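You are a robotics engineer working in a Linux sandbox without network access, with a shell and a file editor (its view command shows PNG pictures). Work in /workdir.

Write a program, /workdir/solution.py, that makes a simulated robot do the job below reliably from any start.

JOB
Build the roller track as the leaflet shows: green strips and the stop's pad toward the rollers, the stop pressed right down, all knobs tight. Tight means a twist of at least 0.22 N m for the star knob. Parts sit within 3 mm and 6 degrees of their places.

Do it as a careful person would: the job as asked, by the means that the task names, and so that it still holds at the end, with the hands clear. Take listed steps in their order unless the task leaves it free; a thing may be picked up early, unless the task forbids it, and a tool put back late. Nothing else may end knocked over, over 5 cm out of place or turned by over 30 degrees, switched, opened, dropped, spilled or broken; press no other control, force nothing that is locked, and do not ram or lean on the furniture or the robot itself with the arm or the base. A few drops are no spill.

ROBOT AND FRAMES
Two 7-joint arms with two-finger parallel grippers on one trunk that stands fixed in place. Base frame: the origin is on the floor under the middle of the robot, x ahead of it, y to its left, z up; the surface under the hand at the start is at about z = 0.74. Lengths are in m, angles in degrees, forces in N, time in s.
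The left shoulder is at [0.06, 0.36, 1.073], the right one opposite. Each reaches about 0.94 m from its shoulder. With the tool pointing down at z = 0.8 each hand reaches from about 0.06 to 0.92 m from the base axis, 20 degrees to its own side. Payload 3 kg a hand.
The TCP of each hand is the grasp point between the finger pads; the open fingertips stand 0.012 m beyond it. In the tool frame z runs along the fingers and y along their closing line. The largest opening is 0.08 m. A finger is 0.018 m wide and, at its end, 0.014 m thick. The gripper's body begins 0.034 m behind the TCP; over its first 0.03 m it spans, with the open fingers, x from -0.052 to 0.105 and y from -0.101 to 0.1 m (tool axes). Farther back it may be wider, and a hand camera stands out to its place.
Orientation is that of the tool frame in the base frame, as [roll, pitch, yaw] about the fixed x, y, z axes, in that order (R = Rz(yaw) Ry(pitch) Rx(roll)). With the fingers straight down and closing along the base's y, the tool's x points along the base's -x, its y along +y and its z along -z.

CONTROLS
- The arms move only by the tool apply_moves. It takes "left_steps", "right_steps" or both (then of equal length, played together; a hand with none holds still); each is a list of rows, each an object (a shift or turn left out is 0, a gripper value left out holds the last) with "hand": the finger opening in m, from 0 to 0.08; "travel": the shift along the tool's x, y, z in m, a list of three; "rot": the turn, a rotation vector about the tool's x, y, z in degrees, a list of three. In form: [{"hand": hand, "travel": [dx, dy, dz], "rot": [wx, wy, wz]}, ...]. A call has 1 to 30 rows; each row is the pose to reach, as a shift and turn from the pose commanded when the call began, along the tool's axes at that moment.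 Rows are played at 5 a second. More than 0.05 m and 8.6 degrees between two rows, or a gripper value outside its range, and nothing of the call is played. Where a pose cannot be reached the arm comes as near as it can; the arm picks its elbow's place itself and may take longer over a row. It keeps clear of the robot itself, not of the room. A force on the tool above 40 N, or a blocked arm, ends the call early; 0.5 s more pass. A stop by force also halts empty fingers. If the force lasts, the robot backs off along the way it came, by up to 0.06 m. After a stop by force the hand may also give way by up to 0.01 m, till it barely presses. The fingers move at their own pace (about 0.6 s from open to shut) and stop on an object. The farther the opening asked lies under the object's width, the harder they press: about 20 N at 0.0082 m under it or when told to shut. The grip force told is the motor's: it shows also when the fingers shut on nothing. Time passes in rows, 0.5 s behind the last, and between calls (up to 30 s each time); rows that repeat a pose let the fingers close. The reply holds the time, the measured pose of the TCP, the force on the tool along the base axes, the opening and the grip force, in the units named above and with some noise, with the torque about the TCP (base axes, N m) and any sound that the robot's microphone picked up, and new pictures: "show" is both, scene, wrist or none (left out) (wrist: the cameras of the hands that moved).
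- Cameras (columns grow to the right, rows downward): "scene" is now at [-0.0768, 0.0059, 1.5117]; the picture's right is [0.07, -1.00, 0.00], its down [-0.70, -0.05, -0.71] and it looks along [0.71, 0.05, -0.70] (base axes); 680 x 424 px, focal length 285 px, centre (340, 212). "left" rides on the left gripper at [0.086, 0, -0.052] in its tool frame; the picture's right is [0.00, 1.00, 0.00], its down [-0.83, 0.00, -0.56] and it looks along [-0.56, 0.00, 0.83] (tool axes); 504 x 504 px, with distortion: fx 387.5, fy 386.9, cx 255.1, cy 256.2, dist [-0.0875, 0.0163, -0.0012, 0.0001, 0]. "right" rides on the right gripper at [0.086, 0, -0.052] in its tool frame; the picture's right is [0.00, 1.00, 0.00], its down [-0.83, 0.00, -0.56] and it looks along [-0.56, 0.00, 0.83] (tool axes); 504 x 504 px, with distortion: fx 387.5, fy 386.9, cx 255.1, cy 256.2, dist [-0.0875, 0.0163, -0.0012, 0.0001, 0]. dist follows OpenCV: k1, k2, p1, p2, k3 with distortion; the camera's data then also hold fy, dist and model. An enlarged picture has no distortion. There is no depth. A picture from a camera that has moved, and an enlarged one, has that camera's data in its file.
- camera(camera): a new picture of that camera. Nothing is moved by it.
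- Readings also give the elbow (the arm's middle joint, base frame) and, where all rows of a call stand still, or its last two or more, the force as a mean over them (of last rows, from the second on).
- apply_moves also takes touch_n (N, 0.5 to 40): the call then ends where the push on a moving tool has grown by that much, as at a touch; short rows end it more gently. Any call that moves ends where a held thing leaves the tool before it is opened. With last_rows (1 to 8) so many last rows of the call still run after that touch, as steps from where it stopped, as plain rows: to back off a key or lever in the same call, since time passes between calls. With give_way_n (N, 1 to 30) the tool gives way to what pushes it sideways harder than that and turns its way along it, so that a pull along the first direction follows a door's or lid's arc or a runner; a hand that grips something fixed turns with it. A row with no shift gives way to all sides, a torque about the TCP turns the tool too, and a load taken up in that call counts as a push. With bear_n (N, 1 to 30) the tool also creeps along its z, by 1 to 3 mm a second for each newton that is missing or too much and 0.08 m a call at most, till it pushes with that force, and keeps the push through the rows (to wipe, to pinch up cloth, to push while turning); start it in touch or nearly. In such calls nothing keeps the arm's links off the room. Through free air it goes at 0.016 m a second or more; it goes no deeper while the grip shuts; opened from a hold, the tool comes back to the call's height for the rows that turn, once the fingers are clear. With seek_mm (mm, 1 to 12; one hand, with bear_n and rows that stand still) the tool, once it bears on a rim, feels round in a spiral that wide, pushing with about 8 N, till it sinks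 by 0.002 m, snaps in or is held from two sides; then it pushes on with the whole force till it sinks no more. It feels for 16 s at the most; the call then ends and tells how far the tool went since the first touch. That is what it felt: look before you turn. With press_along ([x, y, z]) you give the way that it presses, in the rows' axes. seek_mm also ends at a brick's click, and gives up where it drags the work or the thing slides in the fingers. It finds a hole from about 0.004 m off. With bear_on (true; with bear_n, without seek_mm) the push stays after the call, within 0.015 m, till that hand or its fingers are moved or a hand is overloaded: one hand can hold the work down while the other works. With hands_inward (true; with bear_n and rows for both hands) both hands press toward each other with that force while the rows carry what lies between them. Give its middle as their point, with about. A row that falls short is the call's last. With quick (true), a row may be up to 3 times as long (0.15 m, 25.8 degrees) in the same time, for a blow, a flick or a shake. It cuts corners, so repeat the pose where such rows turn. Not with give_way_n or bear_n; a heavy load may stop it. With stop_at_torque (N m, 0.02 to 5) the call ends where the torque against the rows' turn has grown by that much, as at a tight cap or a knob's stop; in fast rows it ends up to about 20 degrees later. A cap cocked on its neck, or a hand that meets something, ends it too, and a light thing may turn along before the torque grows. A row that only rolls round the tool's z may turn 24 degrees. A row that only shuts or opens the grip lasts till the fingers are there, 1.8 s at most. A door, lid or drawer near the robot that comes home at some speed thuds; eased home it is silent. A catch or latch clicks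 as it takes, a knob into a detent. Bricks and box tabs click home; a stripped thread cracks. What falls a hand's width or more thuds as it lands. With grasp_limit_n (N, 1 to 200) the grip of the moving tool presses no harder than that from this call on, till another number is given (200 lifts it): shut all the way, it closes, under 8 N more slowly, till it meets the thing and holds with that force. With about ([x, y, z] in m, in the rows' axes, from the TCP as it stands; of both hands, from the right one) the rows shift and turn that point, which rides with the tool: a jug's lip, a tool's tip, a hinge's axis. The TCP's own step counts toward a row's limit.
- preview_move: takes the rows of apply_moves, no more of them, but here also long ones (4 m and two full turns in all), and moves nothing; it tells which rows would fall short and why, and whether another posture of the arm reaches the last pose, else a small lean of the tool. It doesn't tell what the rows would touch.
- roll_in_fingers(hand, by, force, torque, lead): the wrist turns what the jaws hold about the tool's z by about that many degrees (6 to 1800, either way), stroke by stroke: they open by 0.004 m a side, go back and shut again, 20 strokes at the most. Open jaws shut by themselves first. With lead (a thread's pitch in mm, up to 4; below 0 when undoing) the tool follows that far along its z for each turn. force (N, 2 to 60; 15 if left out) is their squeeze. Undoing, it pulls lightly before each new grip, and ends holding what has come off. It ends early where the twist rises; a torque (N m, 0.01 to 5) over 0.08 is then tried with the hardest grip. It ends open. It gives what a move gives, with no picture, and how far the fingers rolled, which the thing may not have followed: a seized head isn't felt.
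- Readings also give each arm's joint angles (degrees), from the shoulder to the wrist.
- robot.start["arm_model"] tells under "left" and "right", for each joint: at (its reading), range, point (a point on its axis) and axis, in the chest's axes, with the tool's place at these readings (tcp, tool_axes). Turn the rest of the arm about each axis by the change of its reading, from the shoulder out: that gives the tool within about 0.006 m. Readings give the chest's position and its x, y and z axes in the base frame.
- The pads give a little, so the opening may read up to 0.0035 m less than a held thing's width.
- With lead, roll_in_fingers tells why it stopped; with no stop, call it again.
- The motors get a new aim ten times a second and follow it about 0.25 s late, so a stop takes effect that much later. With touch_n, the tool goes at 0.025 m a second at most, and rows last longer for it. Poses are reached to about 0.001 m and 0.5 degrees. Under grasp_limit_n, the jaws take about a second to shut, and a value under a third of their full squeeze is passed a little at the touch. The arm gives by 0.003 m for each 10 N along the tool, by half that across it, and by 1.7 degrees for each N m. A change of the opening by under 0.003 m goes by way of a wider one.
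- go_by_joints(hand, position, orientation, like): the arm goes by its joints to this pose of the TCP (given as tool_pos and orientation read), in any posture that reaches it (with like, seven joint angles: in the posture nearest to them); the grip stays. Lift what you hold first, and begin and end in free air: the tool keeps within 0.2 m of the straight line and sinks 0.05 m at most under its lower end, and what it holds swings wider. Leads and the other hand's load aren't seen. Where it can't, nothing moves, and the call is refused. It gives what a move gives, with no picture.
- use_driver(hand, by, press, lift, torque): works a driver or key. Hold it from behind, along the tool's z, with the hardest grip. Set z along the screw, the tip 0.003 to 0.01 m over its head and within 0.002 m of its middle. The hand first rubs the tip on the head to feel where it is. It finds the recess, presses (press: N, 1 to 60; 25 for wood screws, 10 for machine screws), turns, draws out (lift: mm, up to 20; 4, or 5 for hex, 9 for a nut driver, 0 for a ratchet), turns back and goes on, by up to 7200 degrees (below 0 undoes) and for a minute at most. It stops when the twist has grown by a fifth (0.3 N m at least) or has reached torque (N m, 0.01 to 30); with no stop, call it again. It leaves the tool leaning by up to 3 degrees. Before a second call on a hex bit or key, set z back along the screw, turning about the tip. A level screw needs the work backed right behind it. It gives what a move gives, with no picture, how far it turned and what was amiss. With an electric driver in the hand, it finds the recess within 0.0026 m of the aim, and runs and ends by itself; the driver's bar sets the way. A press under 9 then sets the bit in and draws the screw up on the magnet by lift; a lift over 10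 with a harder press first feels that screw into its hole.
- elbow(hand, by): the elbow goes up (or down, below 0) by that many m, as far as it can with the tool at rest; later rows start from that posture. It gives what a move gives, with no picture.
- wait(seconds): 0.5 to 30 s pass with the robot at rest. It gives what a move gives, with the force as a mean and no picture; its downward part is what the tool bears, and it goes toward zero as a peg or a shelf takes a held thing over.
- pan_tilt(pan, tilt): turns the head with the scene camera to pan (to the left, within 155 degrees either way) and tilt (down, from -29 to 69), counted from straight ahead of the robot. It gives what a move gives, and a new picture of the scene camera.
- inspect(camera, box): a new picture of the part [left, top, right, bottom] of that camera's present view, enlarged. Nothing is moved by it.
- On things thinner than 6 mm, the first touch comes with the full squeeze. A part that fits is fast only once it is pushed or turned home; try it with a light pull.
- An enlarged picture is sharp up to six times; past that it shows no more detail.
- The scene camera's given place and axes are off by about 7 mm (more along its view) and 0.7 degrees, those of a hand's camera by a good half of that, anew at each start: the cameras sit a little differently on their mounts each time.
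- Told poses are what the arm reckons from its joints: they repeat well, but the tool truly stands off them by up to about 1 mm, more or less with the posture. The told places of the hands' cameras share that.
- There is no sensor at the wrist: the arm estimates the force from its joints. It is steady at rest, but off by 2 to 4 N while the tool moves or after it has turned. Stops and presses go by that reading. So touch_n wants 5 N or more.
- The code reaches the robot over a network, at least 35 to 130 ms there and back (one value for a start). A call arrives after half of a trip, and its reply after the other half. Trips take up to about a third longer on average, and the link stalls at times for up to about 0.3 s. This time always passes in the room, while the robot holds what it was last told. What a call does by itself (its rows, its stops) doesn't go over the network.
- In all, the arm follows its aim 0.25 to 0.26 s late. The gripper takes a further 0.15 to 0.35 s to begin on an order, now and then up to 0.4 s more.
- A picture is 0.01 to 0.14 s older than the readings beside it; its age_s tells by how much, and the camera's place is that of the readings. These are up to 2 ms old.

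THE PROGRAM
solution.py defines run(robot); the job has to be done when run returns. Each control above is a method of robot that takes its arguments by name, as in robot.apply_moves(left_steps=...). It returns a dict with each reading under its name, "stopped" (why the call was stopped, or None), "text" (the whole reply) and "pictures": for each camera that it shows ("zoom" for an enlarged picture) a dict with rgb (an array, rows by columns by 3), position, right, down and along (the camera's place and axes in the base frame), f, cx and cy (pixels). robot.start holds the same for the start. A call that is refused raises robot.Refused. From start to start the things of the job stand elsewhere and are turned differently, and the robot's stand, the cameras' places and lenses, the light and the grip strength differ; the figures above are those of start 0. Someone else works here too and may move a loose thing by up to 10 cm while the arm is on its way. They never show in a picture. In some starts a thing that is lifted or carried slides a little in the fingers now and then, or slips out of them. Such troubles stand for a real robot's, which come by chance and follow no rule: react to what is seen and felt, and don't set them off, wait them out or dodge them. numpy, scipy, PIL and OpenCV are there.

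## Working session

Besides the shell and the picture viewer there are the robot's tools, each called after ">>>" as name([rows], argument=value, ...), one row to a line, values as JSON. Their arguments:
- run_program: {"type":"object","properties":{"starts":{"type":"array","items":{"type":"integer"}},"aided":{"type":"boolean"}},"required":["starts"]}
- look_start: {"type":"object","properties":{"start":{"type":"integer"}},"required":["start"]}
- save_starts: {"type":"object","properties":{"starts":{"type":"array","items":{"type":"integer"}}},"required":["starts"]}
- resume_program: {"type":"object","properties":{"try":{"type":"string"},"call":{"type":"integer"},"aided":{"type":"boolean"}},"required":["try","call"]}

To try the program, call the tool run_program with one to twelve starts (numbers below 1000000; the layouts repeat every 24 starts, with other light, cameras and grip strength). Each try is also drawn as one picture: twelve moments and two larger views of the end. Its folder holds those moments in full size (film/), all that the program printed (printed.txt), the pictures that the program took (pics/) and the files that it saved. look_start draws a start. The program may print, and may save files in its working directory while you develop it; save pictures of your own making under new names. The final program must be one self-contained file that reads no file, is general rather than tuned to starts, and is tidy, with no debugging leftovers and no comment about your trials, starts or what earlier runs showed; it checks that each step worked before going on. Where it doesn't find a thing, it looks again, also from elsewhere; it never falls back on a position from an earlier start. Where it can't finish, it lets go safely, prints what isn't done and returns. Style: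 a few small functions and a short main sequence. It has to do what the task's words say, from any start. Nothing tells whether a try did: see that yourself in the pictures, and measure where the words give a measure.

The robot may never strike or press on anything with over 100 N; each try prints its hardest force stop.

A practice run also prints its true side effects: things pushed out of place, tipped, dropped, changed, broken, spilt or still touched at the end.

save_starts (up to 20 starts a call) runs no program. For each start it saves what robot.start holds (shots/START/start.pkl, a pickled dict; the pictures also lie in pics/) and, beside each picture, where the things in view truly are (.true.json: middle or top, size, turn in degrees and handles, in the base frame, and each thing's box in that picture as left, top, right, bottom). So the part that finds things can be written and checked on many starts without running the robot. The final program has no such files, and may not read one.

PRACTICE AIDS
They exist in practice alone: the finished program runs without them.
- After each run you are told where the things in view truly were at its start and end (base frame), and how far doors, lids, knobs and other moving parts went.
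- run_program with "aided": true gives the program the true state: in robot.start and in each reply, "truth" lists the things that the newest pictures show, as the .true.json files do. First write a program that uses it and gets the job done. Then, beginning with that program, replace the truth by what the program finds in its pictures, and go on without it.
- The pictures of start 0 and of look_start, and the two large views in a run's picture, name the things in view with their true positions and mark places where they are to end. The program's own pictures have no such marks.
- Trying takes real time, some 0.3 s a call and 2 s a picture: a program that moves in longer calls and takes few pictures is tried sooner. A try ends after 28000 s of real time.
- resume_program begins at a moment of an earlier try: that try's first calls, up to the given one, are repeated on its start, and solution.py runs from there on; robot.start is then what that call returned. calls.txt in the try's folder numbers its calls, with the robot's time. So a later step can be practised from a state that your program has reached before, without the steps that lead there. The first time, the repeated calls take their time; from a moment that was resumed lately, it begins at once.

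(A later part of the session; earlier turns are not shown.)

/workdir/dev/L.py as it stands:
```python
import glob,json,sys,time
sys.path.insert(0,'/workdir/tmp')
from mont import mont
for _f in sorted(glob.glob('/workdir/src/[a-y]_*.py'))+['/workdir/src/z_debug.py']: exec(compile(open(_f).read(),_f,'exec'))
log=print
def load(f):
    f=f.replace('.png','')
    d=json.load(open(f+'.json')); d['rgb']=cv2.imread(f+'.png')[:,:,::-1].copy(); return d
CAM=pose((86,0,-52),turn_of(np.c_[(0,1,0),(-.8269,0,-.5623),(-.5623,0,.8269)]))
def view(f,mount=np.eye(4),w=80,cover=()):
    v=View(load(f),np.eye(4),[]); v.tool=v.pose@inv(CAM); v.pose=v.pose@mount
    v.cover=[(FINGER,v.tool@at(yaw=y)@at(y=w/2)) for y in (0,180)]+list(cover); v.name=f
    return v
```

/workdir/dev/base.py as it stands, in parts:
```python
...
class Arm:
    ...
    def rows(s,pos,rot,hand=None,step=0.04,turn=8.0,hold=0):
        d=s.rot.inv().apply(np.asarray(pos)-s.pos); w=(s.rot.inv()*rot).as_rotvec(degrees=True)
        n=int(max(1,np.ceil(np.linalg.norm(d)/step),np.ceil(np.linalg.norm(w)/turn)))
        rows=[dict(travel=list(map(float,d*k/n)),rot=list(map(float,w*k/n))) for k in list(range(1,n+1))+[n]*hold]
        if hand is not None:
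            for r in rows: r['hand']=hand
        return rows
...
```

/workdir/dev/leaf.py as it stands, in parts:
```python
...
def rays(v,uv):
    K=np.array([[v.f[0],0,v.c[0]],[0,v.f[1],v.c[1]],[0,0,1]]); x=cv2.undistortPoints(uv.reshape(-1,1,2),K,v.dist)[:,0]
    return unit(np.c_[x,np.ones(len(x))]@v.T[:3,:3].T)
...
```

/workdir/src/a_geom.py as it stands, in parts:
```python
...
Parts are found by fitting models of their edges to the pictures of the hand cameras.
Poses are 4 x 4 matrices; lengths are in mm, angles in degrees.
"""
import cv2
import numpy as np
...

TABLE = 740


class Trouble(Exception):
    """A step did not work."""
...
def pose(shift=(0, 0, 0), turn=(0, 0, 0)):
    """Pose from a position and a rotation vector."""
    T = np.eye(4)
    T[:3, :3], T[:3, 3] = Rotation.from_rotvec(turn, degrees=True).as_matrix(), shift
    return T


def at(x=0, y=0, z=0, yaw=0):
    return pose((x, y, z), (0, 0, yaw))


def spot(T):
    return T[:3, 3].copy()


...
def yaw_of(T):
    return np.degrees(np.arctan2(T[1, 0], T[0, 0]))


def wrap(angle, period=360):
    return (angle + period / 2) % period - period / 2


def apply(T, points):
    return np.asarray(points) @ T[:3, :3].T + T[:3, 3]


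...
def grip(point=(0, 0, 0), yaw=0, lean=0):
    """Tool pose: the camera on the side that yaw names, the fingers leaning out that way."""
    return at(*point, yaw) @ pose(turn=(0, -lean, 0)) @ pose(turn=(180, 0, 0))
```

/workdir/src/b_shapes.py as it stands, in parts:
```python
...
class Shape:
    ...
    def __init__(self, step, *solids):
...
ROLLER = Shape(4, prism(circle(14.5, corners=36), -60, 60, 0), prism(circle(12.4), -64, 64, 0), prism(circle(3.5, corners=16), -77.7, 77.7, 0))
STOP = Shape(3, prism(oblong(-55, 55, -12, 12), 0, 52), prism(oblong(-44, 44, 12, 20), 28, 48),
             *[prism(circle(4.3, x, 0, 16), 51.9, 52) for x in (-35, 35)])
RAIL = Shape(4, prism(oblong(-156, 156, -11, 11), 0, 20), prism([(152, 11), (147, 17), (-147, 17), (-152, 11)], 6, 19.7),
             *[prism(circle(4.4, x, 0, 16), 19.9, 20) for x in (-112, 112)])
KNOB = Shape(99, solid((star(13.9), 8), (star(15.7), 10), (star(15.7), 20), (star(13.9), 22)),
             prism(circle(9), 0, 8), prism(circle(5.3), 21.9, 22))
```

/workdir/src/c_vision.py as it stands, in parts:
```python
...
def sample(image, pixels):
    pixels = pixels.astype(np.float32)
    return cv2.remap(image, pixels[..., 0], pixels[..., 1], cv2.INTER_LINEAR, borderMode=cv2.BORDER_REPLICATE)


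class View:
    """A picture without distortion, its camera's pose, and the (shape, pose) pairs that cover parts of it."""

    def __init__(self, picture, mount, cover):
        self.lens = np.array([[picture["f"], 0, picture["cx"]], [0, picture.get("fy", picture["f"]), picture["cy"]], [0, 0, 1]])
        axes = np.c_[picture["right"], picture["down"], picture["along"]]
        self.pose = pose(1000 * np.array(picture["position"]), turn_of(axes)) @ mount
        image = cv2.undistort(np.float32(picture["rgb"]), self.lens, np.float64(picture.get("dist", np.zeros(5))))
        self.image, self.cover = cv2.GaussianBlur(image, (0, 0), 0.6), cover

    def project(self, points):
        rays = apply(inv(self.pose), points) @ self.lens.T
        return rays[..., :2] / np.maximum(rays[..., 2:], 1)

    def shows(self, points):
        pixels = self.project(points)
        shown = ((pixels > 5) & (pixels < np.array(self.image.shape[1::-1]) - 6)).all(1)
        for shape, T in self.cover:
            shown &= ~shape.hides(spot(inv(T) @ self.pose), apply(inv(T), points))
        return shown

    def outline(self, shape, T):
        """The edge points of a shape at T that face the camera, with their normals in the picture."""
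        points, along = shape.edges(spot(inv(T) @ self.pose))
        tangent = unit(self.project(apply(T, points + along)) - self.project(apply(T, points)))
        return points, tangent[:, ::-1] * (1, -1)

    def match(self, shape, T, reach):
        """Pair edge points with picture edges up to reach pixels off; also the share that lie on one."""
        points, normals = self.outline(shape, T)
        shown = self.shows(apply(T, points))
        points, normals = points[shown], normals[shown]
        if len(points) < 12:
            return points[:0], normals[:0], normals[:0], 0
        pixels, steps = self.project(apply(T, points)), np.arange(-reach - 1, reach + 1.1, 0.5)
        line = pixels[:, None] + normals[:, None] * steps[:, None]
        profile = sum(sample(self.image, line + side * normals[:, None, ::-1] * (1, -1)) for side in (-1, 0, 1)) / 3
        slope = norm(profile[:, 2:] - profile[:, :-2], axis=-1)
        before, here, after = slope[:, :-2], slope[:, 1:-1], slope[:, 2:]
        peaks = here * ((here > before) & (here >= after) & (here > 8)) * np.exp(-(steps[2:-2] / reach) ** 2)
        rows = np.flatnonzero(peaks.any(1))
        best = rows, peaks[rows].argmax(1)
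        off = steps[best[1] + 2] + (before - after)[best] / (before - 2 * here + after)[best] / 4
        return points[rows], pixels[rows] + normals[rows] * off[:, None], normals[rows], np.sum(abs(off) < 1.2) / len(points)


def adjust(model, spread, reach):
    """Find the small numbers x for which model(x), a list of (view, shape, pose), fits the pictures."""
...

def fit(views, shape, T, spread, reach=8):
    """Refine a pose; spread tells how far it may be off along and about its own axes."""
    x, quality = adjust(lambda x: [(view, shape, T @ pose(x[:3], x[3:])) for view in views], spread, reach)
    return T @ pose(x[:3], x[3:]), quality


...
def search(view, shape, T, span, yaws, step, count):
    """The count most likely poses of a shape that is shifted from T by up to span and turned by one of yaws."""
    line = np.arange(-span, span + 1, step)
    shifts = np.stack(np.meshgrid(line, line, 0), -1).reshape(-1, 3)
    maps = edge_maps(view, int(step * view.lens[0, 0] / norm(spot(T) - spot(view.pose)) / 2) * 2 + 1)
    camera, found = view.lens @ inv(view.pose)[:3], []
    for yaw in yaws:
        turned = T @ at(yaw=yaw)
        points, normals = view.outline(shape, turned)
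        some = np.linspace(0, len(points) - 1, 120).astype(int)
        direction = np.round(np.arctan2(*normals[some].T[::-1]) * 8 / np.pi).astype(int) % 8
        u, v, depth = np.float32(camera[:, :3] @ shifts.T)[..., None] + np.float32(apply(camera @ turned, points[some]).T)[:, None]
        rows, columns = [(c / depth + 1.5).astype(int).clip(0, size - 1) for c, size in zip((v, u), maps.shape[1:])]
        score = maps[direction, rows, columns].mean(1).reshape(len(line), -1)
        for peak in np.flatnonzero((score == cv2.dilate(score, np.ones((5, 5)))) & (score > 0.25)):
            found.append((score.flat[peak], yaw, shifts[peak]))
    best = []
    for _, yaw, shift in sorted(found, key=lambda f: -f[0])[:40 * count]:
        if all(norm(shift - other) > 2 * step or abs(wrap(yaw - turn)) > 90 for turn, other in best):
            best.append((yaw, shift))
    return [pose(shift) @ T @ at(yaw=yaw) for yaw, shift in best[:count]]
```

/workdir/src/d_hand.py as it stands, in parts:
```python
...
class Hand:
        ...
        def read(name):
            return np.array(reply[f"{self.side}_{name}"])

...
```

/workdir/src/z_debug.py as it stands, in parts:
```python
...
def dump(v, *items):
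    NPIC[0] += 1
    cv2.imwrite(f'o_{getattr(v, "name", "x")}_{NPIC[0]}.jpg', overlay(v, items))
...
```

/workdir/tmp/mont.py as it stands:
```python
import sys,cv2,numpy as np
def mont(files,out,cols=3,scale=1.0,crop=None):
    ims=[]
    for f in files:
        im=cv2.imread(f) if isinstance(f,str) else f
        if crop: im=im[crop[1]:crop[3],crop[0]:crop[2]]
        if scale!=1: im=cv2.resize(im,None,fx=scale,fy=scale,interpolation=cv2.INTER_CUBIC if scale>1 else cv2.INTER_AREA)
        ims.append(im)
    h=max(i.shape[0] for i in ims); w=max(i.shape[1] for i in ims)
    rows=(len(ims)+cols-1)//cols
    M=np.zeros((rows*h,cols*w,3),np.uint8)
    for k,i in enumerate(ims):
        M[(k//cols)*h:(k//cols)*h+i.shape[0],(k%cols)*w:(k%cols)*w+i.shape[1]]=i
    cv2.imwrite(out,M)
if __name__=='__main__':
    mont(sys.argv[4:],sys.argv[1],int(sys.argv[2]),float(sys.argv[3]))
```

View /workdir/tmp/a.png

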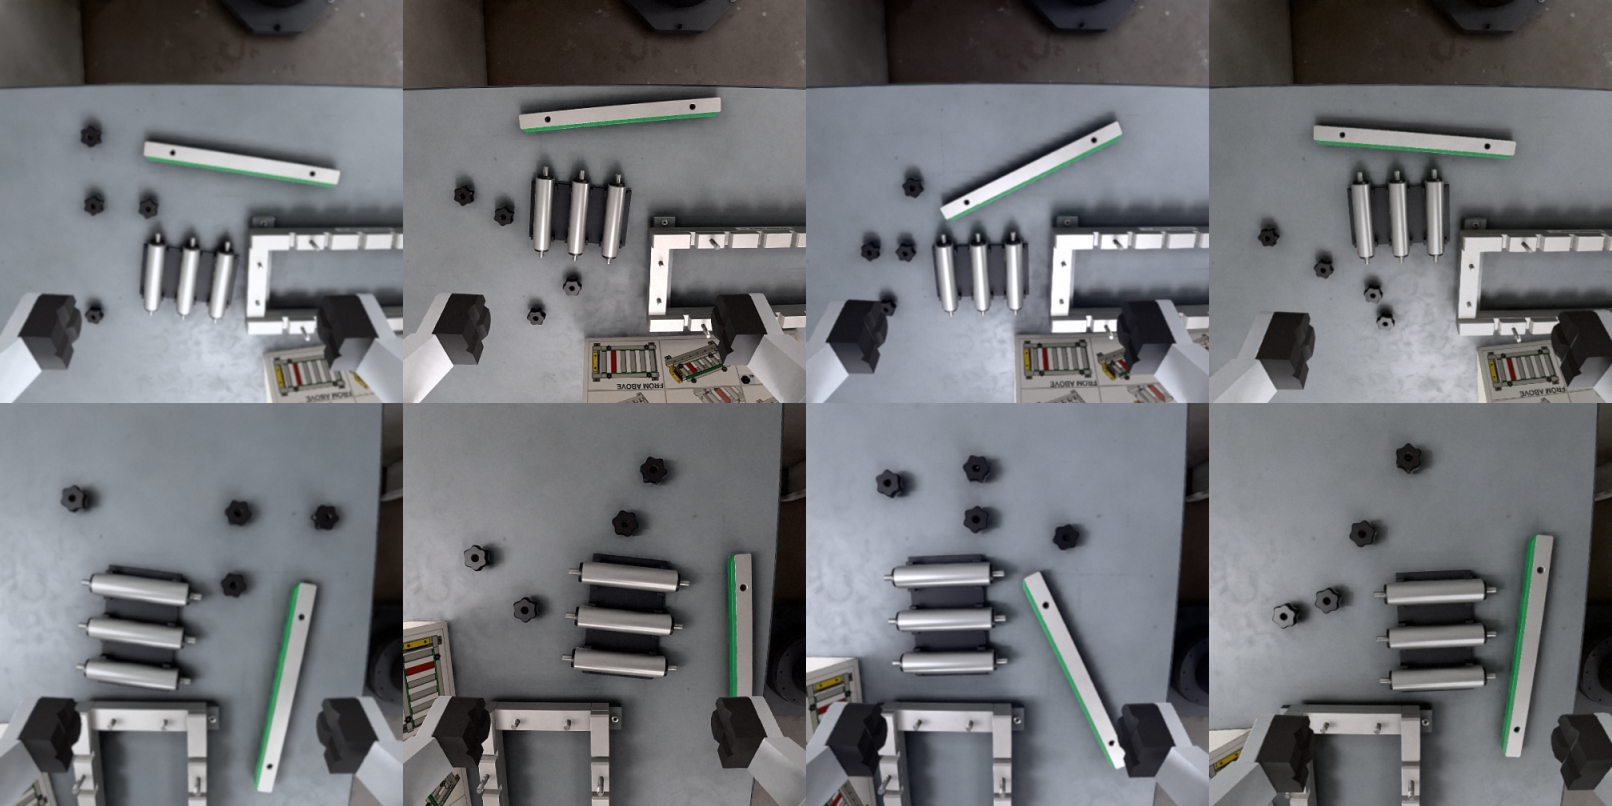

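```bash
cd /workdir && cat >> dev/L.py <<'E'
import re
def truth(s,name):
    th={}
    for f in glob.glob(f'/workdir/shots/{s%24}/pics/*.true.json'):
        for o in json.load(open(f))['things']:
            if o['name']==name: th[tuple(o['centre'])]=o
    return [np.r_[1000*np.array(o['centre']),o['yaw']] for o in th.values()]
def cal(run,side):
    for l in open(run+'/log.txt'):
        if l.startswith('CAL '+side):
            n=[float(x) for x in re.findall(r'-?\d+\.?\d*',l)]; return pose(n[:3],n[3:6]),pose(n[6:9],n[9:12])
E
cat > dev/t20.py <<'E'
from L import *
for s in [1,2,3,5,7,9,12,13,16,19,21,22][int(sys.argv[1])::2]:
    run=f'/workdir/runs/021_start{s}'; F,M=cal(run,'right')
    for f in sorted(glob.glob(run+'/pics/*_right.png'))[-2:]:
        v=view(f,M); out=''
        for sh,name,z,yaws,step,n in ((ROLLER,'steel roller',19,range(-90,90,4),4,8),(RAIL,'guide rail',0,range(-180,180,2),5,4),(KNOB,'star knob',0,range(0,60,15),2,10)):
            t=time.time(); C=search(v,sh,at(730,-300,740+z),290,yaws,step,n); t1=time.time()-t
            tr=np.array(truth(s,name))
            out+=f' |{name[-4:]} {t1:.1f}s:'
            for T in C:
                T1,q=fit([v],sh,T,(4,4,1,.3,.3,4),5); d=norm(tr[:,:2]-spot(T1)[:2],axis=1).min()
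                out+=f' {q*100:.0f}'+('*' if d<6 else '')
        print(s,out,flush=True)
E
cd dev; (OMP_NUM_THREADS=1 python3 t20.py 0 > ../tmp/o0 &  OMP_NUM_THREADS=1 python3 t20.py 1 > ../tmp/o1; wait); cat ../tmp/o0 ../tmp/o1
```

```text
1  |ller 4.2s: 60* 56* 61* 41 56 53 62 60 |rail 4.9s: 100* 85* 94 86 |knob 1.4s: 71* 83* 76* 84* 50 44 59 37 52 50
1  |ller 3.5s: 71* 79* 73* 65 45 63 47 33 |rail 11.7s: 86* 87* 80 81 |knob 2.8s: 88* 78* 72* 67* 45 33 46 44 42 52
3  |ller 5.3s: 80* 62* 64* 70 68 46 60 50 |rail 10.4s: 100* 87 90* 83 |knob 2.1s: 80* 85* 81* 83* 70 66 61 50 44 58
3  |ller 4.1s: 76* 86* 75* 70 62 60 56 44 |rail 10.6s: 93* 74* 78 78 |knob 2.5s: 75* 69* 76* 73* 57 61 50 44 62 64
7  |ller 4.6s: 74* 66* 63* 41 58 50 50 49 |rail 11.2s: 100* 90 85 66* |knob 2.1s: 81* 78* 75* 76* 49 47 56 51 45 62
7  |ller 4.1s: 73* 84* 68* 67 64 53 63 59 |rail 8.4s: 94* 80* 70 75 |knob 2.0s: 80* 77* 80* 75* 48 48 52 45 47 43
12  |ller 4.1s: 60* 68* 61* 68 69 68 59 66 |rail 9.0s: 100* 90 88 82 |knob 2.1s: 80* 84* 79* 78* 70 59 64 64 45 49
12  |ller 3.7s: 82* 85* 70* 53 61 55 56 59 |rail 8.7s: 96* 79 84 65* |knob 1.9s: 91* 84* 69* 78* 56 62 53 46 44 42
16  |ller 4.6s: 60* 63* 53* 39 58 49 55 50 |rail 9.0s: 78* 69* 49 71 |knob 1.9s: 74* 83* 74* 63 47 45 56 43 46 72
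16  |ller 3.4s: 76* 69* 77* 69 49 55 62 56 |rail 10.3s: 86* 98* 91 74 |knob 1.4s: 84* 83* 78* 76* 51 50 46 57 45 52
21  |ller 3.0s: 70* 81* 70* 43 52 36 61 44 |rail 7.7s: 100* 75* 52 55 |knob 1.6s: 79* 88* 82* 73* 56 51 71 47 47 60
21  |ller 3.4s: 73* 69* 64* 70 54 58 65 55 |rail 7.0s: 94* 80* 38 37 |knob 1.7s: 75* 83* 76* 72* 61 45 39 50 45 44
2  |ller 3.1s: 86* 73* 74* 69 49 48 57 58 |rail 4.9s: 94 85 88* 76 |knob 1.5s: 81* 86* 82* 78* 69 58 63 62 57 68
2  |ller 2.7s: 93* 78* 83* 68 50 63 57 50 |rail 7.4s: 91* 42 80* 41 |knob 2.5s: 85* 82* 82* 67* 65 59 37 68 49 72
5  |ller 5.7s: 75* 87* 79* 52 67 49 52 48 |rail 10.5s: 100* 91 83 84 |knob 2.6s: 85* 77* 79* 80* 50 49 42 52 47 54
5  |ller 4.0s: 82* 69* 89* 49 59 67 68 52 |rail 11.4s: 93* 79 70 90 |knob 2.7s: 84* 80* 77* 67* 50 41 36 45 44 41
9  |ller 4.8s: 56* 63* 55* 44 57 64 41 57 |rail 10.2s: 91 87 82* 74 |knob 2.4s: 81* 85* 82* 61 43 46 44 59 79* 42
9  |ller 3.8s: 77* 66* 66* 50 72 65 38 57 |rail 9.2s: 95* 70* 83 82 |knob 1.6s: 81* 77* 71* 78* 46 48 62 35 38 55
13  |ller 4.0s: 63* 59* 54* 46 56 49 40 44 |rail 6.6s: 100* 94* 82 87 |knob 1.5s: 87* 71* 77* 75* 50 42 53 44 45 44
13  |ller 3.8s: 59* 76* 69* 48 55 61 35 48 |rail 9.5s: 73* 67 66 64 |knob 2.3s: 83* 87* 66* 72* 59 42 41 50 44 42
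19  |ller 5.2s: 58* 60* 60* 43 55 64 49 43 |rail 11.3s: 91 91 88* 70 |knob 2.8s: 82* 85* 87* 80* 61 55 61 47 43 43
19  |ller 5.0s: 71* 62* 85 69 48 60 34 34 |rail 10.6s: 96* 66* 90 89 |knob 1.6s: 78* 85* 73* 67* 49 47 47 49 44 51
22  |ller 2.9s: 65* 69* 73* 73 61 73 48 47 |rail 7.6s: 100* 82 84* 76 |knob 2.0s: 82* 85* 79* 62 86* 53 60 68 58 59
22  |ller 3.3s: 83* 71* 90* 48 69 58 49 55 |rail 7.2s: 94* 76* 67 80 |knob 2.0s: 87* 90* 82* 76* 57 61 54 38 42 34
```

```bash
cd /workdir && cat > dev/t21.py <<'E'
from L import *
import pickle
out=[]
for s in [1,2,3,5,7,9,12,13,16,19,21,22][int(sys.argv[1])::2]:
    run=f'/workdir/runs/021_start{s}'; F,M=cal(run,'right')
    for f in sorted(glob.glob(run+'/pics/*_right.png'))[-2:]:
        v=view(f,M)
        for sh,name,z,yaws,step,n in ((ROLLER,'steel roller',19,range(-90,90,4),4,10),(RAIL,'guide rail',0,range(-180,180,2),5,6),(KNOB,'star knob',0,range(0,60,15),2,12)):
            C=search(v,sh,at(730,-300,740+z),290,yaws,step,n)
            out.append((s,f,M,name,[fit([v],sh,T,(4,4,1,.3,.3,4),5)[0] for T in C]))
pickle.dump(out,open(f'/workdir/tmp/c{sys.argv[1]}.pkl','wb'))
E
cat > dev/t22.py <<'E'
from L import *
import pickle
D=sum([pickle.load(open(f'/workdir/tmp/c{i}.pkl','rb')) for i in (0,1)],[])
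def measures(v,sh,T):
    P,N=v.outline(sh,T); k=v.shows(apply(T,P)); P,N=P[k],N[k]
    if len(P)<12: return [0]*5
    p,u,n,q=v.match(sh,T,2)
    off=abs(((u-v.project(apply(T,p)))*n).sum(1)); t=n[:,::-1]*(1,-1)
    g=lambda d: norm(sample(v.image,(u+d)[None])[0]-sample(v.image,(u-d)[None])[0],axis=1)
    ac,al=g(n),g(t)
    def bal(w):
        A=N.T@N+2*np.eye(2); B=(n.T*w)@n+2*np.eye(2)*w.sum()/len(N); return np.linalg.eigvals(np.linalg.solve(A,B)).real.min()
    w0=(off<1.2)*1.; w1=w0*(al<0.35*ac); w2=w1*ac**2/(ac**2+20**2)
    return [q,bal(w0),w1.sum()/len(N),bal(w1),bal(w2)]
R={}
for s,f,M,name,C in D:
    v=view(f,M); sh={'steel roller':ROLLER,'guide rail':RAIL,'star knob':KNOB}[name]; tr=np.array(truth(s,name))
    for T in C:
        c=apply(T,(0,3,0) if sh is RAIL else (0,0,0)); d=norm(tr[:,:2]-c[:2],axis=1)
        ok=d.min()<4 and (sh is not RAIL or abs(wrap(yaw_of(T)-tr[d.argmin(),3]))<10)
        R.setdefault(name,[]).append([2 if ok else 1 if d.min()<25 else 0]+measures(v,sh,T))
for name,r in R.items():
    r=np.array(r); print(name,[(r[:,0]==k).sum() for k in (2,1,0)])
    for j in range(1,6): print('  ',j,'true',np.percentile(r[r[:,0]==2,j],[0,10,50]),'near',np.percentile(r[r[:,0]==1,j],[50,90,100]) if (r[:,0]==1).any() else '','false',np.percentile(r[r[:,0]==0,j],[50,90,100]))
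E
cd dev; (OMP_NUM_THREADS=1 python3 t21.py 0 &  OMP_NUM_THREADS=1 python3 t21.py 1; wait); python3 t22.py
```

```text
steel roller [np.int64(71), np.int64(4), np.int64(165)]
   1 true [0.52 0.59 0.7 ] near [0.41 0.71 0.84] false [0.52 0.67 0.73]
   2 true [0.33 0.5  0.61] near [0.29 0.66 0.82] false [0.43 0.53 0.69]
   3 true [0.32 0.41 0.52] near [0.32 0.57 0.67] false [0.35 0.53 0.66]
   4 true [0.25 0.31 0.47] near [0.15 0.43 0.52] false [0.26 0.34 0.44]
   5 true [0.21 0.27 0.43] near [0.12 0.38 0.48] false [0.23 0.31 0.37]
guide rail [np.int64(21), np.int64(53), np.int64(70)]
   1 true [0.72 0.86 0.95] near [0.8  0.91 0.95] false [0.72 0.86 0.89]
   2 true [0.55 0.68 0.85] near [0.18 0.83 0.91] false [0.11 0.35 0.59]
   3 true [0.71 0.83 0.92] near [0.79 0.9  0.94] false [0.72 0.84 0.87]
   4 true [0.5  0.52 0.71] near [0.12 0.8  0.9 ] false [0.09 0.17 0.43]
   5 true [0.44 0.46 0.62] near [0.11 0.7  0.82] false [0.08 0.16 0.37]
star knob [np.int64(95), np.int64(41), np.int64(152)]
   1 true [0.63 0.72 0.79] near [0.58 0.66 0.72] false [0.47 0.61 0.74]
   2 true [0.56 0.64 0.74] near [0.5  0.6  0.68] false [0.41 0.54 0.64]
   3 true [0.47 0.54 0.63] near [0.33 0.4  0.48] false [0.22 0.32 0.43]
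   4 true [0.42 0.49 0.58] near [0.26 0.34 0.43] false [0.15 0.23 0.38]
   5 true [0.28 0.43 0.52] near [0.2  0.27 0.38] false [0.14 0.19 0.31]
```

```bash
cd /workdir && dev/lg 017 'NR>48 && !/in hand|^frame/' 150 | tail -32; cd dev; python3 - <<'E'
from L import *
def end_grip(s,out,lean=28,tilt=16): return grip((s*(156+out),0,11),-90,lean)@pose(turn=(-tilt*s,0,0))@at(0,40*s,-12)
P=apply(at(0,-190,36),STOP.points)
def near(G,tag):
    p=apply(inv(G),P); k=(abs(p[:,1])<101)&(p[:,2]<-25); p=p[k]
    d=np.minimum(p[:,0]+25,-34-p[:,2]); i=np.argsort(-d)[:3]; print(tag,spot(G).round(1),p[i].round(0).tolist())
near(at(79,0,50,90)@end_grip(-1,0),'rail')
near(at(79,0,50,90)@end_grip(-1,10),'rail out')
near(at(79,0,62,90)@end_grip(-1,10),'rail out+12')
near(grip((79,-112,93),45.5,45.5),'knob touch')
near(grip((79,-112,91.5),-14,45.5),'knob touch')
near(grip((79,-112,88),40,35),'knob 35')
near(grip((79,-112,88),-7,35),'knob 35')
E
```

```text
NOW [array([111.88, 0.17, 32.03]), array([-112.18, -0.49, 31.34])]
 #31 l 320.8 [895.1 130.6 836.6] yaw 0.2 lean 31.3 F [-0.6 17.9 -0.7] w 80.1 0.0 q [ 9 67 10 58 0 25 -173] 
 #31 r 320.8 [ 897.4 -108.8 836.7] yaw -0.9 lean 31.3 F [ 0.5 -18.4 0.3] w 80.1 0.4 q [ 7 71 18 52 -11 28 -166] 
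NOW [array([111.79, -0.5 , 16.85]), array([-112.21, -0.33, 16.14])]
 #32 l 323.2 [894.4 130.7 820.8] yaw 0.3 lean 31.3 F [ 0.2 19.9 0. ] w 80.1 0.0 q [ 9 69 10 57 0 24 -173] 
 #32 r 323.2 [ 897.5 -108.5 822.8] yaw -0.7 lean 31.1 F [ 1.1 -19.7 2.9] w 80.1 0.1 q [ 7 73 17 50 -11 28 -167] 
NOW [array([111.91, 0.22, 1.03]), array([-112.08, -0.46, 2.19])]
 #36 l 326.1 [892.8 133.7 820.6] yaw -0.1 lean 31.8 F [ 1.5 -1.4 -0.6] w 80.1 0.0 q [ 7 69 12 58 0 24 -175] 
 #36 r 326.1 [ 896.6 -110.2 823.8] yaw 0.0 lean 32.1 F [3. 3. 1.1] w 79.2 0.0 q [ 6 72 19 52 -11 26 -169] 
 #37 l 327.9 [872.4 134.1 870.4] yaw -0.1 lean 31.8 F [ 0.4 1.3 -0.5] w 80.1 0.1 q [ 7 58 12 71 2 22 -175] 
 #37 r 327.9 [ 875.8 -113.4 871. ] yaw -0.6 lean 32.0 F [-0.4 0.4 -1.4] w 80.1 0.0 q [ 3 61 19 67 -12 23 -166] 
 #38 l 328.9 [872.3 134.3 950.5] yaw -0.1 lean 31.7 F [ 1. -0.4 0.6] w 80.1 0.0 q [ 6 50 12 73 1 28 -173] 
 #39 l 331.5 [ 620.1 400.4 1000.3] yaw 90.1 lean 0.1 F [ 1.4 -1.2 0.5] w 80.1 0.1 q [ 18 7 -23 121 4 52 -97] 
 #40 r 332.5 [ 876.1 -113.2 949.8] yaw -0.6 lean 31.9 F [-0.2 0.2 -1.2] w 80.1 0.0 q [ 3 53 19 69 -9 29 -166] 
 #41 r 335.0 [ 620. -400.4 1000.3] yaw -90.2 lean 0.2 F [-0.5 -1. -1.6] w 80.1 0.1 q [ 20 7 -25 121 4 52 -97] 
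rail [  68.4 -120.9   80.9] [[-19.0, 73.0, -40.0], [-16.0, 73.0, -38.0], [-21.0, 73.0, -41.0]]
rail out [  68.4 -130.9   80.9] [[-21.0, 63.0, -38.0], [-19.0, 63.0, -37.0], [-23.0, 53.0, -36.0]]
rail out+12 [  68.4 -130.9   92.9] [[-29.0, 66.0, -29.0], [-27.0, 66.0, -28.0], [-30.0, 58.0, -28.0]]
knob touch [  79. -112.   93.] [[-50.0, 31.0, -43.0], [-50.0, 27.0, -44.0], [-50.0, 29.0, -40.0]]
knob touch [  79.  -112.    91.5] [[-31.0, 78.0, -27.0], [-33.0, 79.0, -29.0], [-35.0, 80.0, -31.0]]
knob 35 [  79. -112.   88.] [[-51.0, 37.0, -36.0], [-51.0, 35.0, -33.0], [-52.0, 33.0, -36.0]]
knob 35 [  79. -112.   88.] [[-36.0, 96.0, -25.0], [-36.0, 72.0, -26.0], [-39.0, 96.0, -27.0]]
```

```bash
cd /workdir && mkdir -p old && cp -r src old/src1 && cp -r dev old/dev1 && python3 - <<'E'
import re
def sub(f,a,b):
    s=open(f).read(); assert s.count(a)==1,(f,a,s.count(a)); open(f,'w').write(s.replace(a,b))
f='src/a_geom.py'
sub(f,'''Poses are 4 x 4 matrices; lengths are in mm, angles in degrees.
"""
import cv2''','''Poses are 4 x 4 matrices in the axes of the track's frame: the origin on the table between the four studs,
x away from the robot, y to its left. Lengths are in mm, angles in degrees.
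"""
from collections import namedtuple

import cv2''')
sub(f,'''TABLE = 740


''','''
''')
sub(f,'''def wrap(''','''def turned(T, yaw):
    """T turned about the vertical through its origin."""
    return at(*spot(T), yaw) @ at(*-spot(T)) @ T


def wrap(''')
f='src/b_shapes.py'
open(f,'a').write('''

def row(half, y, z):
    return np.linspace((-half, y, z), (half, y, z), 15)


# width: between the fingers; sight: from how far the camera sees all of it; marks: points by their colour
Part = namedtuple("Part", "name shape width sight rests yaws marks")
STEEL_ROLLER = Part("steel roller", ROLLER, 29, 230, [at(z=18)], range(-88, 90, 4), {"grey": row(50, 0, 0)})
BRAKE_ROLLER = STEEL_ROLLER._replace(name="red roller", marks={"red": row(50, 0, 0)})
END_STOP = Part("stop", STOP, 32, 200, [at()], range(-180, 180, 5), {"yellow": row(25, 0, 51), "black": row(38, 17, 47)})
GUIDE_RAIL = Part("rail", RAIL, 28, 330, [at()], range(-180, 180, 2), {"green": row(140, 14.5, 17), "grey": row(100, 0, 19)})
STAR_KNOB = Part("knob", KNOB, 33, 170, [at()], range(-30, 30, 15), {})
''')
f='src/c_vision.py'
sub(f,'def __init__(self, picture, mount, cover):','def __init__(self, picture, frame, mount, cover):')
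sub(f,'self.pose = pose(1000','self.pose = inv(frame) @ pose(1000')
sub(f,'''    def outline(self, shape, T):''','''    def colours(self, points):
        red, green, blue = sample(self.image, self.project(points)[None])[0].T + 10
        tests = {"green": green > 1.2 * red, "red": red > 1.6 * green, "yellow": green > 1.4 * blue,
                 "black": green < 0.8 * np.median(self.image)}
        return np.select(list(tests.values()), list(tests), "grey")

    def outline(self, shape, T):''')
sub(f,'''also the share that lie on one."""''','''also tell how well they agree, 0 to 1."""''')
sub(f,'''        profile = sum(sample(self.image, line + side * normals[:, None, ::-1] * (1, -1)) for side in (-1, 0, 1)) / 3
        slope = norm(profile[:, 2:] - profile[:, :-2], axis=-1)
''','''        profiles = np.array([sample(self.image, line + side * normals[:, None, ::-1] * (1, -1)) for side in (-1, 0, 1)])
        slope = norm((profiles[:, :, 2:] - profiles[:, :, :-2]).mean(0), axis=-1)
        askew = norm(profiles[2] - profiles[0], axis=-1)[:, 2:-2] / 2
''')
sub(f,'''        return points[rows], pixels[rows] + normals[rows] * off[:, None], normals[rows], np.sum(abs(off) < 1.2) / len(points)
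''','''        agree = np.isin(np.arange(len(points)), rows[(abs(off) < 1.3) & (askew[best] < 0.35 * here[best])])
        return points[rows], pixels[rows] + normals[rows] * off[:, None], normals[rows], least_share(normals, agree)


def least_share(normals, agree):
    """The share of edges that agree, for the direction in which it is least."""
    some, every = (normals.T * agree) @ normals + 2 * agree.mean() * np.eye(2), normals.T @ normals + 2 * np.eye(2)
    return np.linalg.eigvals(inv(every) @ some).real.min()
''')
sub(f,'''def fit(views, shape, T, spread, reach=8):
    """Refine a pose; spread tells how far it may be off along and about its own axes."""
    x, quality = adjust(lambda x: [(view, shape, T @ pose(x[:3], x[3:])) for view in views], spread, reach)
    return T @ pose(x[:3], x[3:]), quality
''','''def fit(views, shape, T, spread, reach=8, axes=None):
    """Refine a pose that may be off by spread along and about some axes, else those of the frame."""
    axes = at(*spot(T)) if axes is None else axes

    def moved(x):
        return axes @ pose(x[:3], x[3:]) @ inv(axes) @ T

    x, quality = adjust(lambda x: [(view, shape, moved(x)) for view in views], spread, reach)
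    return moved(x), quality
''')
sub(f,'''        turned = T @ at(yaw=yaw)
        points, normals = view.outline(shape, turned)
''','''        points, normals = view.outline(shape, turned(T, yaw))
''')
sub(f,'''        u, v, depth = np.float32(camera[:, :3] @ shifts.T)[..., None] + np.float32(apply(camera @ turned, points[some]).T)[:, None]
''','''        rays = np.float32(apply(camera @ turned(T, yaw), points[some]).T)
        u, v, depth = np.float32(camera[:, :3] @ shifts.T)[..., None] + rays[:, None]
''')
sub(f,'''        score = maps[direction, rows, columns].mean(1).reshape(len(line), -1)
''','''        rarity = np.float32(np.bincount(direction)[direction] ** -0.4)
        score = (maps[direction, rows, columns] @ rarity / rarity.sum()).reshape(len(line), -1)
''')
sub(f,'pose(shift) @ T @ at(yaw=yaw) for','pose(shift) @ turned(T, yaw) for')
open(f,'a').write('''

def recognise(view, part, near, span, count):
    """Where the picture shows the part within span of one of the poses near: (pose, quality), the best first."""
    step = min(part.sight / 65, span / 10)
    fits = [fit([view], part.shape, T, (4, 4, 2, 0.3, 0.3, 4), 6)
            for rest in near for T in search(view, part.shape, rest, span, part.yaws, step, count)]
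    return [(T, quality) for T, quality in sorted(fits, key=lambda found: -found[1])
            if all(np.mean(view.colours(apply(T, points)) == colour) > 0.6 for colour, points in part.marks.items())]
''')
sub('dev/L.py',"View(load(f),np.eye(4),[])","View(load(f),frame,np.eye(4),[])")
sub('dev/L.py',"w=80,cover=()","w=80,cover=(),frame=np.eye(4)")
E
cat > dev/t23.py <<'E'
from L import *
for s in [1,2,3,5,7,9,12,13,16,19,21,22][int(sys.argv[1])::2]:
    run=f'/workdir/runs/021_start{s}'; F,M=cal(run,'right')
    for f in sorted(glob.glob(run+'/pics/*_right.png'))[-2:]:
        v=view(f,M,frame=F); out=''
        for part,name in ((STEEL_ROLLER,'steel roller'),(GUIDE_RAIL,'guide rail'),(STAR_KNOB,'star knob')):
            t=time.time(); C=recognise(v,part,[at(-100,-310)@r for r in part.rests],290,10); t1=time.time()-t
            tr=np.array(truth(s,name))
            out+=f' |{name[-4:]} {t1:.0f}s:'
            for T,q in C:
                x,y,z=spot(T)
                if abs(x)<100 and abs(y+19)<195 or q<.2: continue
                d=norm(tr[:,:2]-apply(F@T,(0,3*(part is GUIDE_RAIL),0))[:2],axis=1).min()
                out+=f' {q*100:.0f}'+('*' if d<4 else f'({d:.0f})')
        print(s,out,flush=True)
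E
cd dev; (OMP_NUM_THREADS=1 python3 t23.py 0 > ../tmp/o0 &  OMP_NUM_THREADS=1 python3 t23.py 1 > ../tmp/o1; wait); cat ../tmp/o0 ../tmp/o1
```

```text
1  |ller 5s: 32* 29* 28* |rail 7s: 90* |knob 1s: 70* 63* 59* 58* 25(12) 25(88) 24(154) 22(140)
1  |ller 5s: 59* 55* 51* 24(7) |rail 8s: 85* |knob 1s: 92* 71* 61* 53* 21(96)
3  |ller 4s: 53* 51(246) 50* 46* 38(274) 30(328) 20(306) |rail 6s: 89* |knob 1s: 65* 64* 63* 58* 36(11) 31(190) 30(11) 29(18) 26(19)
3  |ller 4s: 68* 66* 53* 40(4) 40* |rail 6s: 53* |knob 1s: 65* 63* 62* 61* 38(10) 25(191)
7  |ller 5s: 45* 44* 43* 26* |rail 6s: 93* |knob 1s: 68* 55* 54* 53*
7  |ller 4s: 55* 52* 51* |rail 6s: 73* |knob 1s: 83* 75* 66* 49* 24(125)
12  |ller 3s: 54* 51* 36* 27(313) |rail 6s: 89* |knob 1s: 72* 64* 64* 58* 46(8) 33(176) 33(25) 30(244)
12  |ller 3s: 68* 67* 53* 32(5) 31(6) 27* |rail 5s: 58* |knob 1s: 86* 82* 60* 58* 24(99) 21(102)
16  |ller 3s: 40* 39* 34* 23(165) |rail 5s: 78* |knob 1s: 64* 63* 51* 34(180) 32(127) 25(18) 24(12)
16  |ller 5s: 58* 52* 43* 22(6) |rail 7s: 55* |knob 1s: 88* 72* 65* 59* 22(156)
21  |ller 5s: 51* 49* 49* 25(216) |rail 7s: 93* |knob 1s: 75* 54* 53* 53* 35(27) 29(10)
21  |ller 5s: 64* 54* 42* 42* 40(6) |rail 7s: 68* |knob 1s: 77* 71* 69* 54*
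2  |ller 5s: 57* 55* 50* 42(278) 29(293) |rail 7s: 93* |knob 1s: 65* 63* 60* 59* 42(28) 39(12) 29(12)
2  |ller 4s: 72* 64* 63* 53* 33(7) |rail 6s: 52* |knob 1s: 78* 78* 67* 56* 39(11) 34(11) 24(102)
5  |ller 5s: 49* 48* 45* |rail 6s: 89* |knob 1s: 65* 64* 61* 56*
5  |ller 4s: 72* 69* 53* 45* |rail 7s: 80* |knob 1s: 80* 79* 61* 55*
9  |ller 4s: 41* 32* 31* |rail 6s: 93* |knob 1s: 70* 66* 62* 52* 27(11)
9  |ller 4s: 62* 59* 51* 40* |rail 5s: 51* |knob 1s: 75* 72* 71* 60*
13  |ller 3s: 44* 36* 33* |rail 5s: 87* |knob 1s: 78* 62* 59* 58* 42*
13  |ller 4s: 60* 51* 48(4) 31* |rail 5s: 51* 35(60) |knob 1s: 85* 81* 62* 61*
19  |ller 3s: 43* 43* 37* |rail 5s: 89* 23(43) |knob 1s: 73* 71* 62* 53* 30(8) 26(19)
19  |ller 5s: 51* 51* 46* 32* |rail 8s: 52* 24(5) |knob 1s: 83* 78* 65* 64*
22  |ller 5s: 48* 45* 44* 24(311) |rail 8s: 93* |knob 1s: 68* 62* 57* 55* 31(18) 30(11) 29(11) 26(19)
22  |ller 5s: 71* 68* 53(5) 46* 46* 33(7) |rail 8s: 63* |knob 1s: 78* 76* 68* 65* 23(11) 23(11) 21(217)
```

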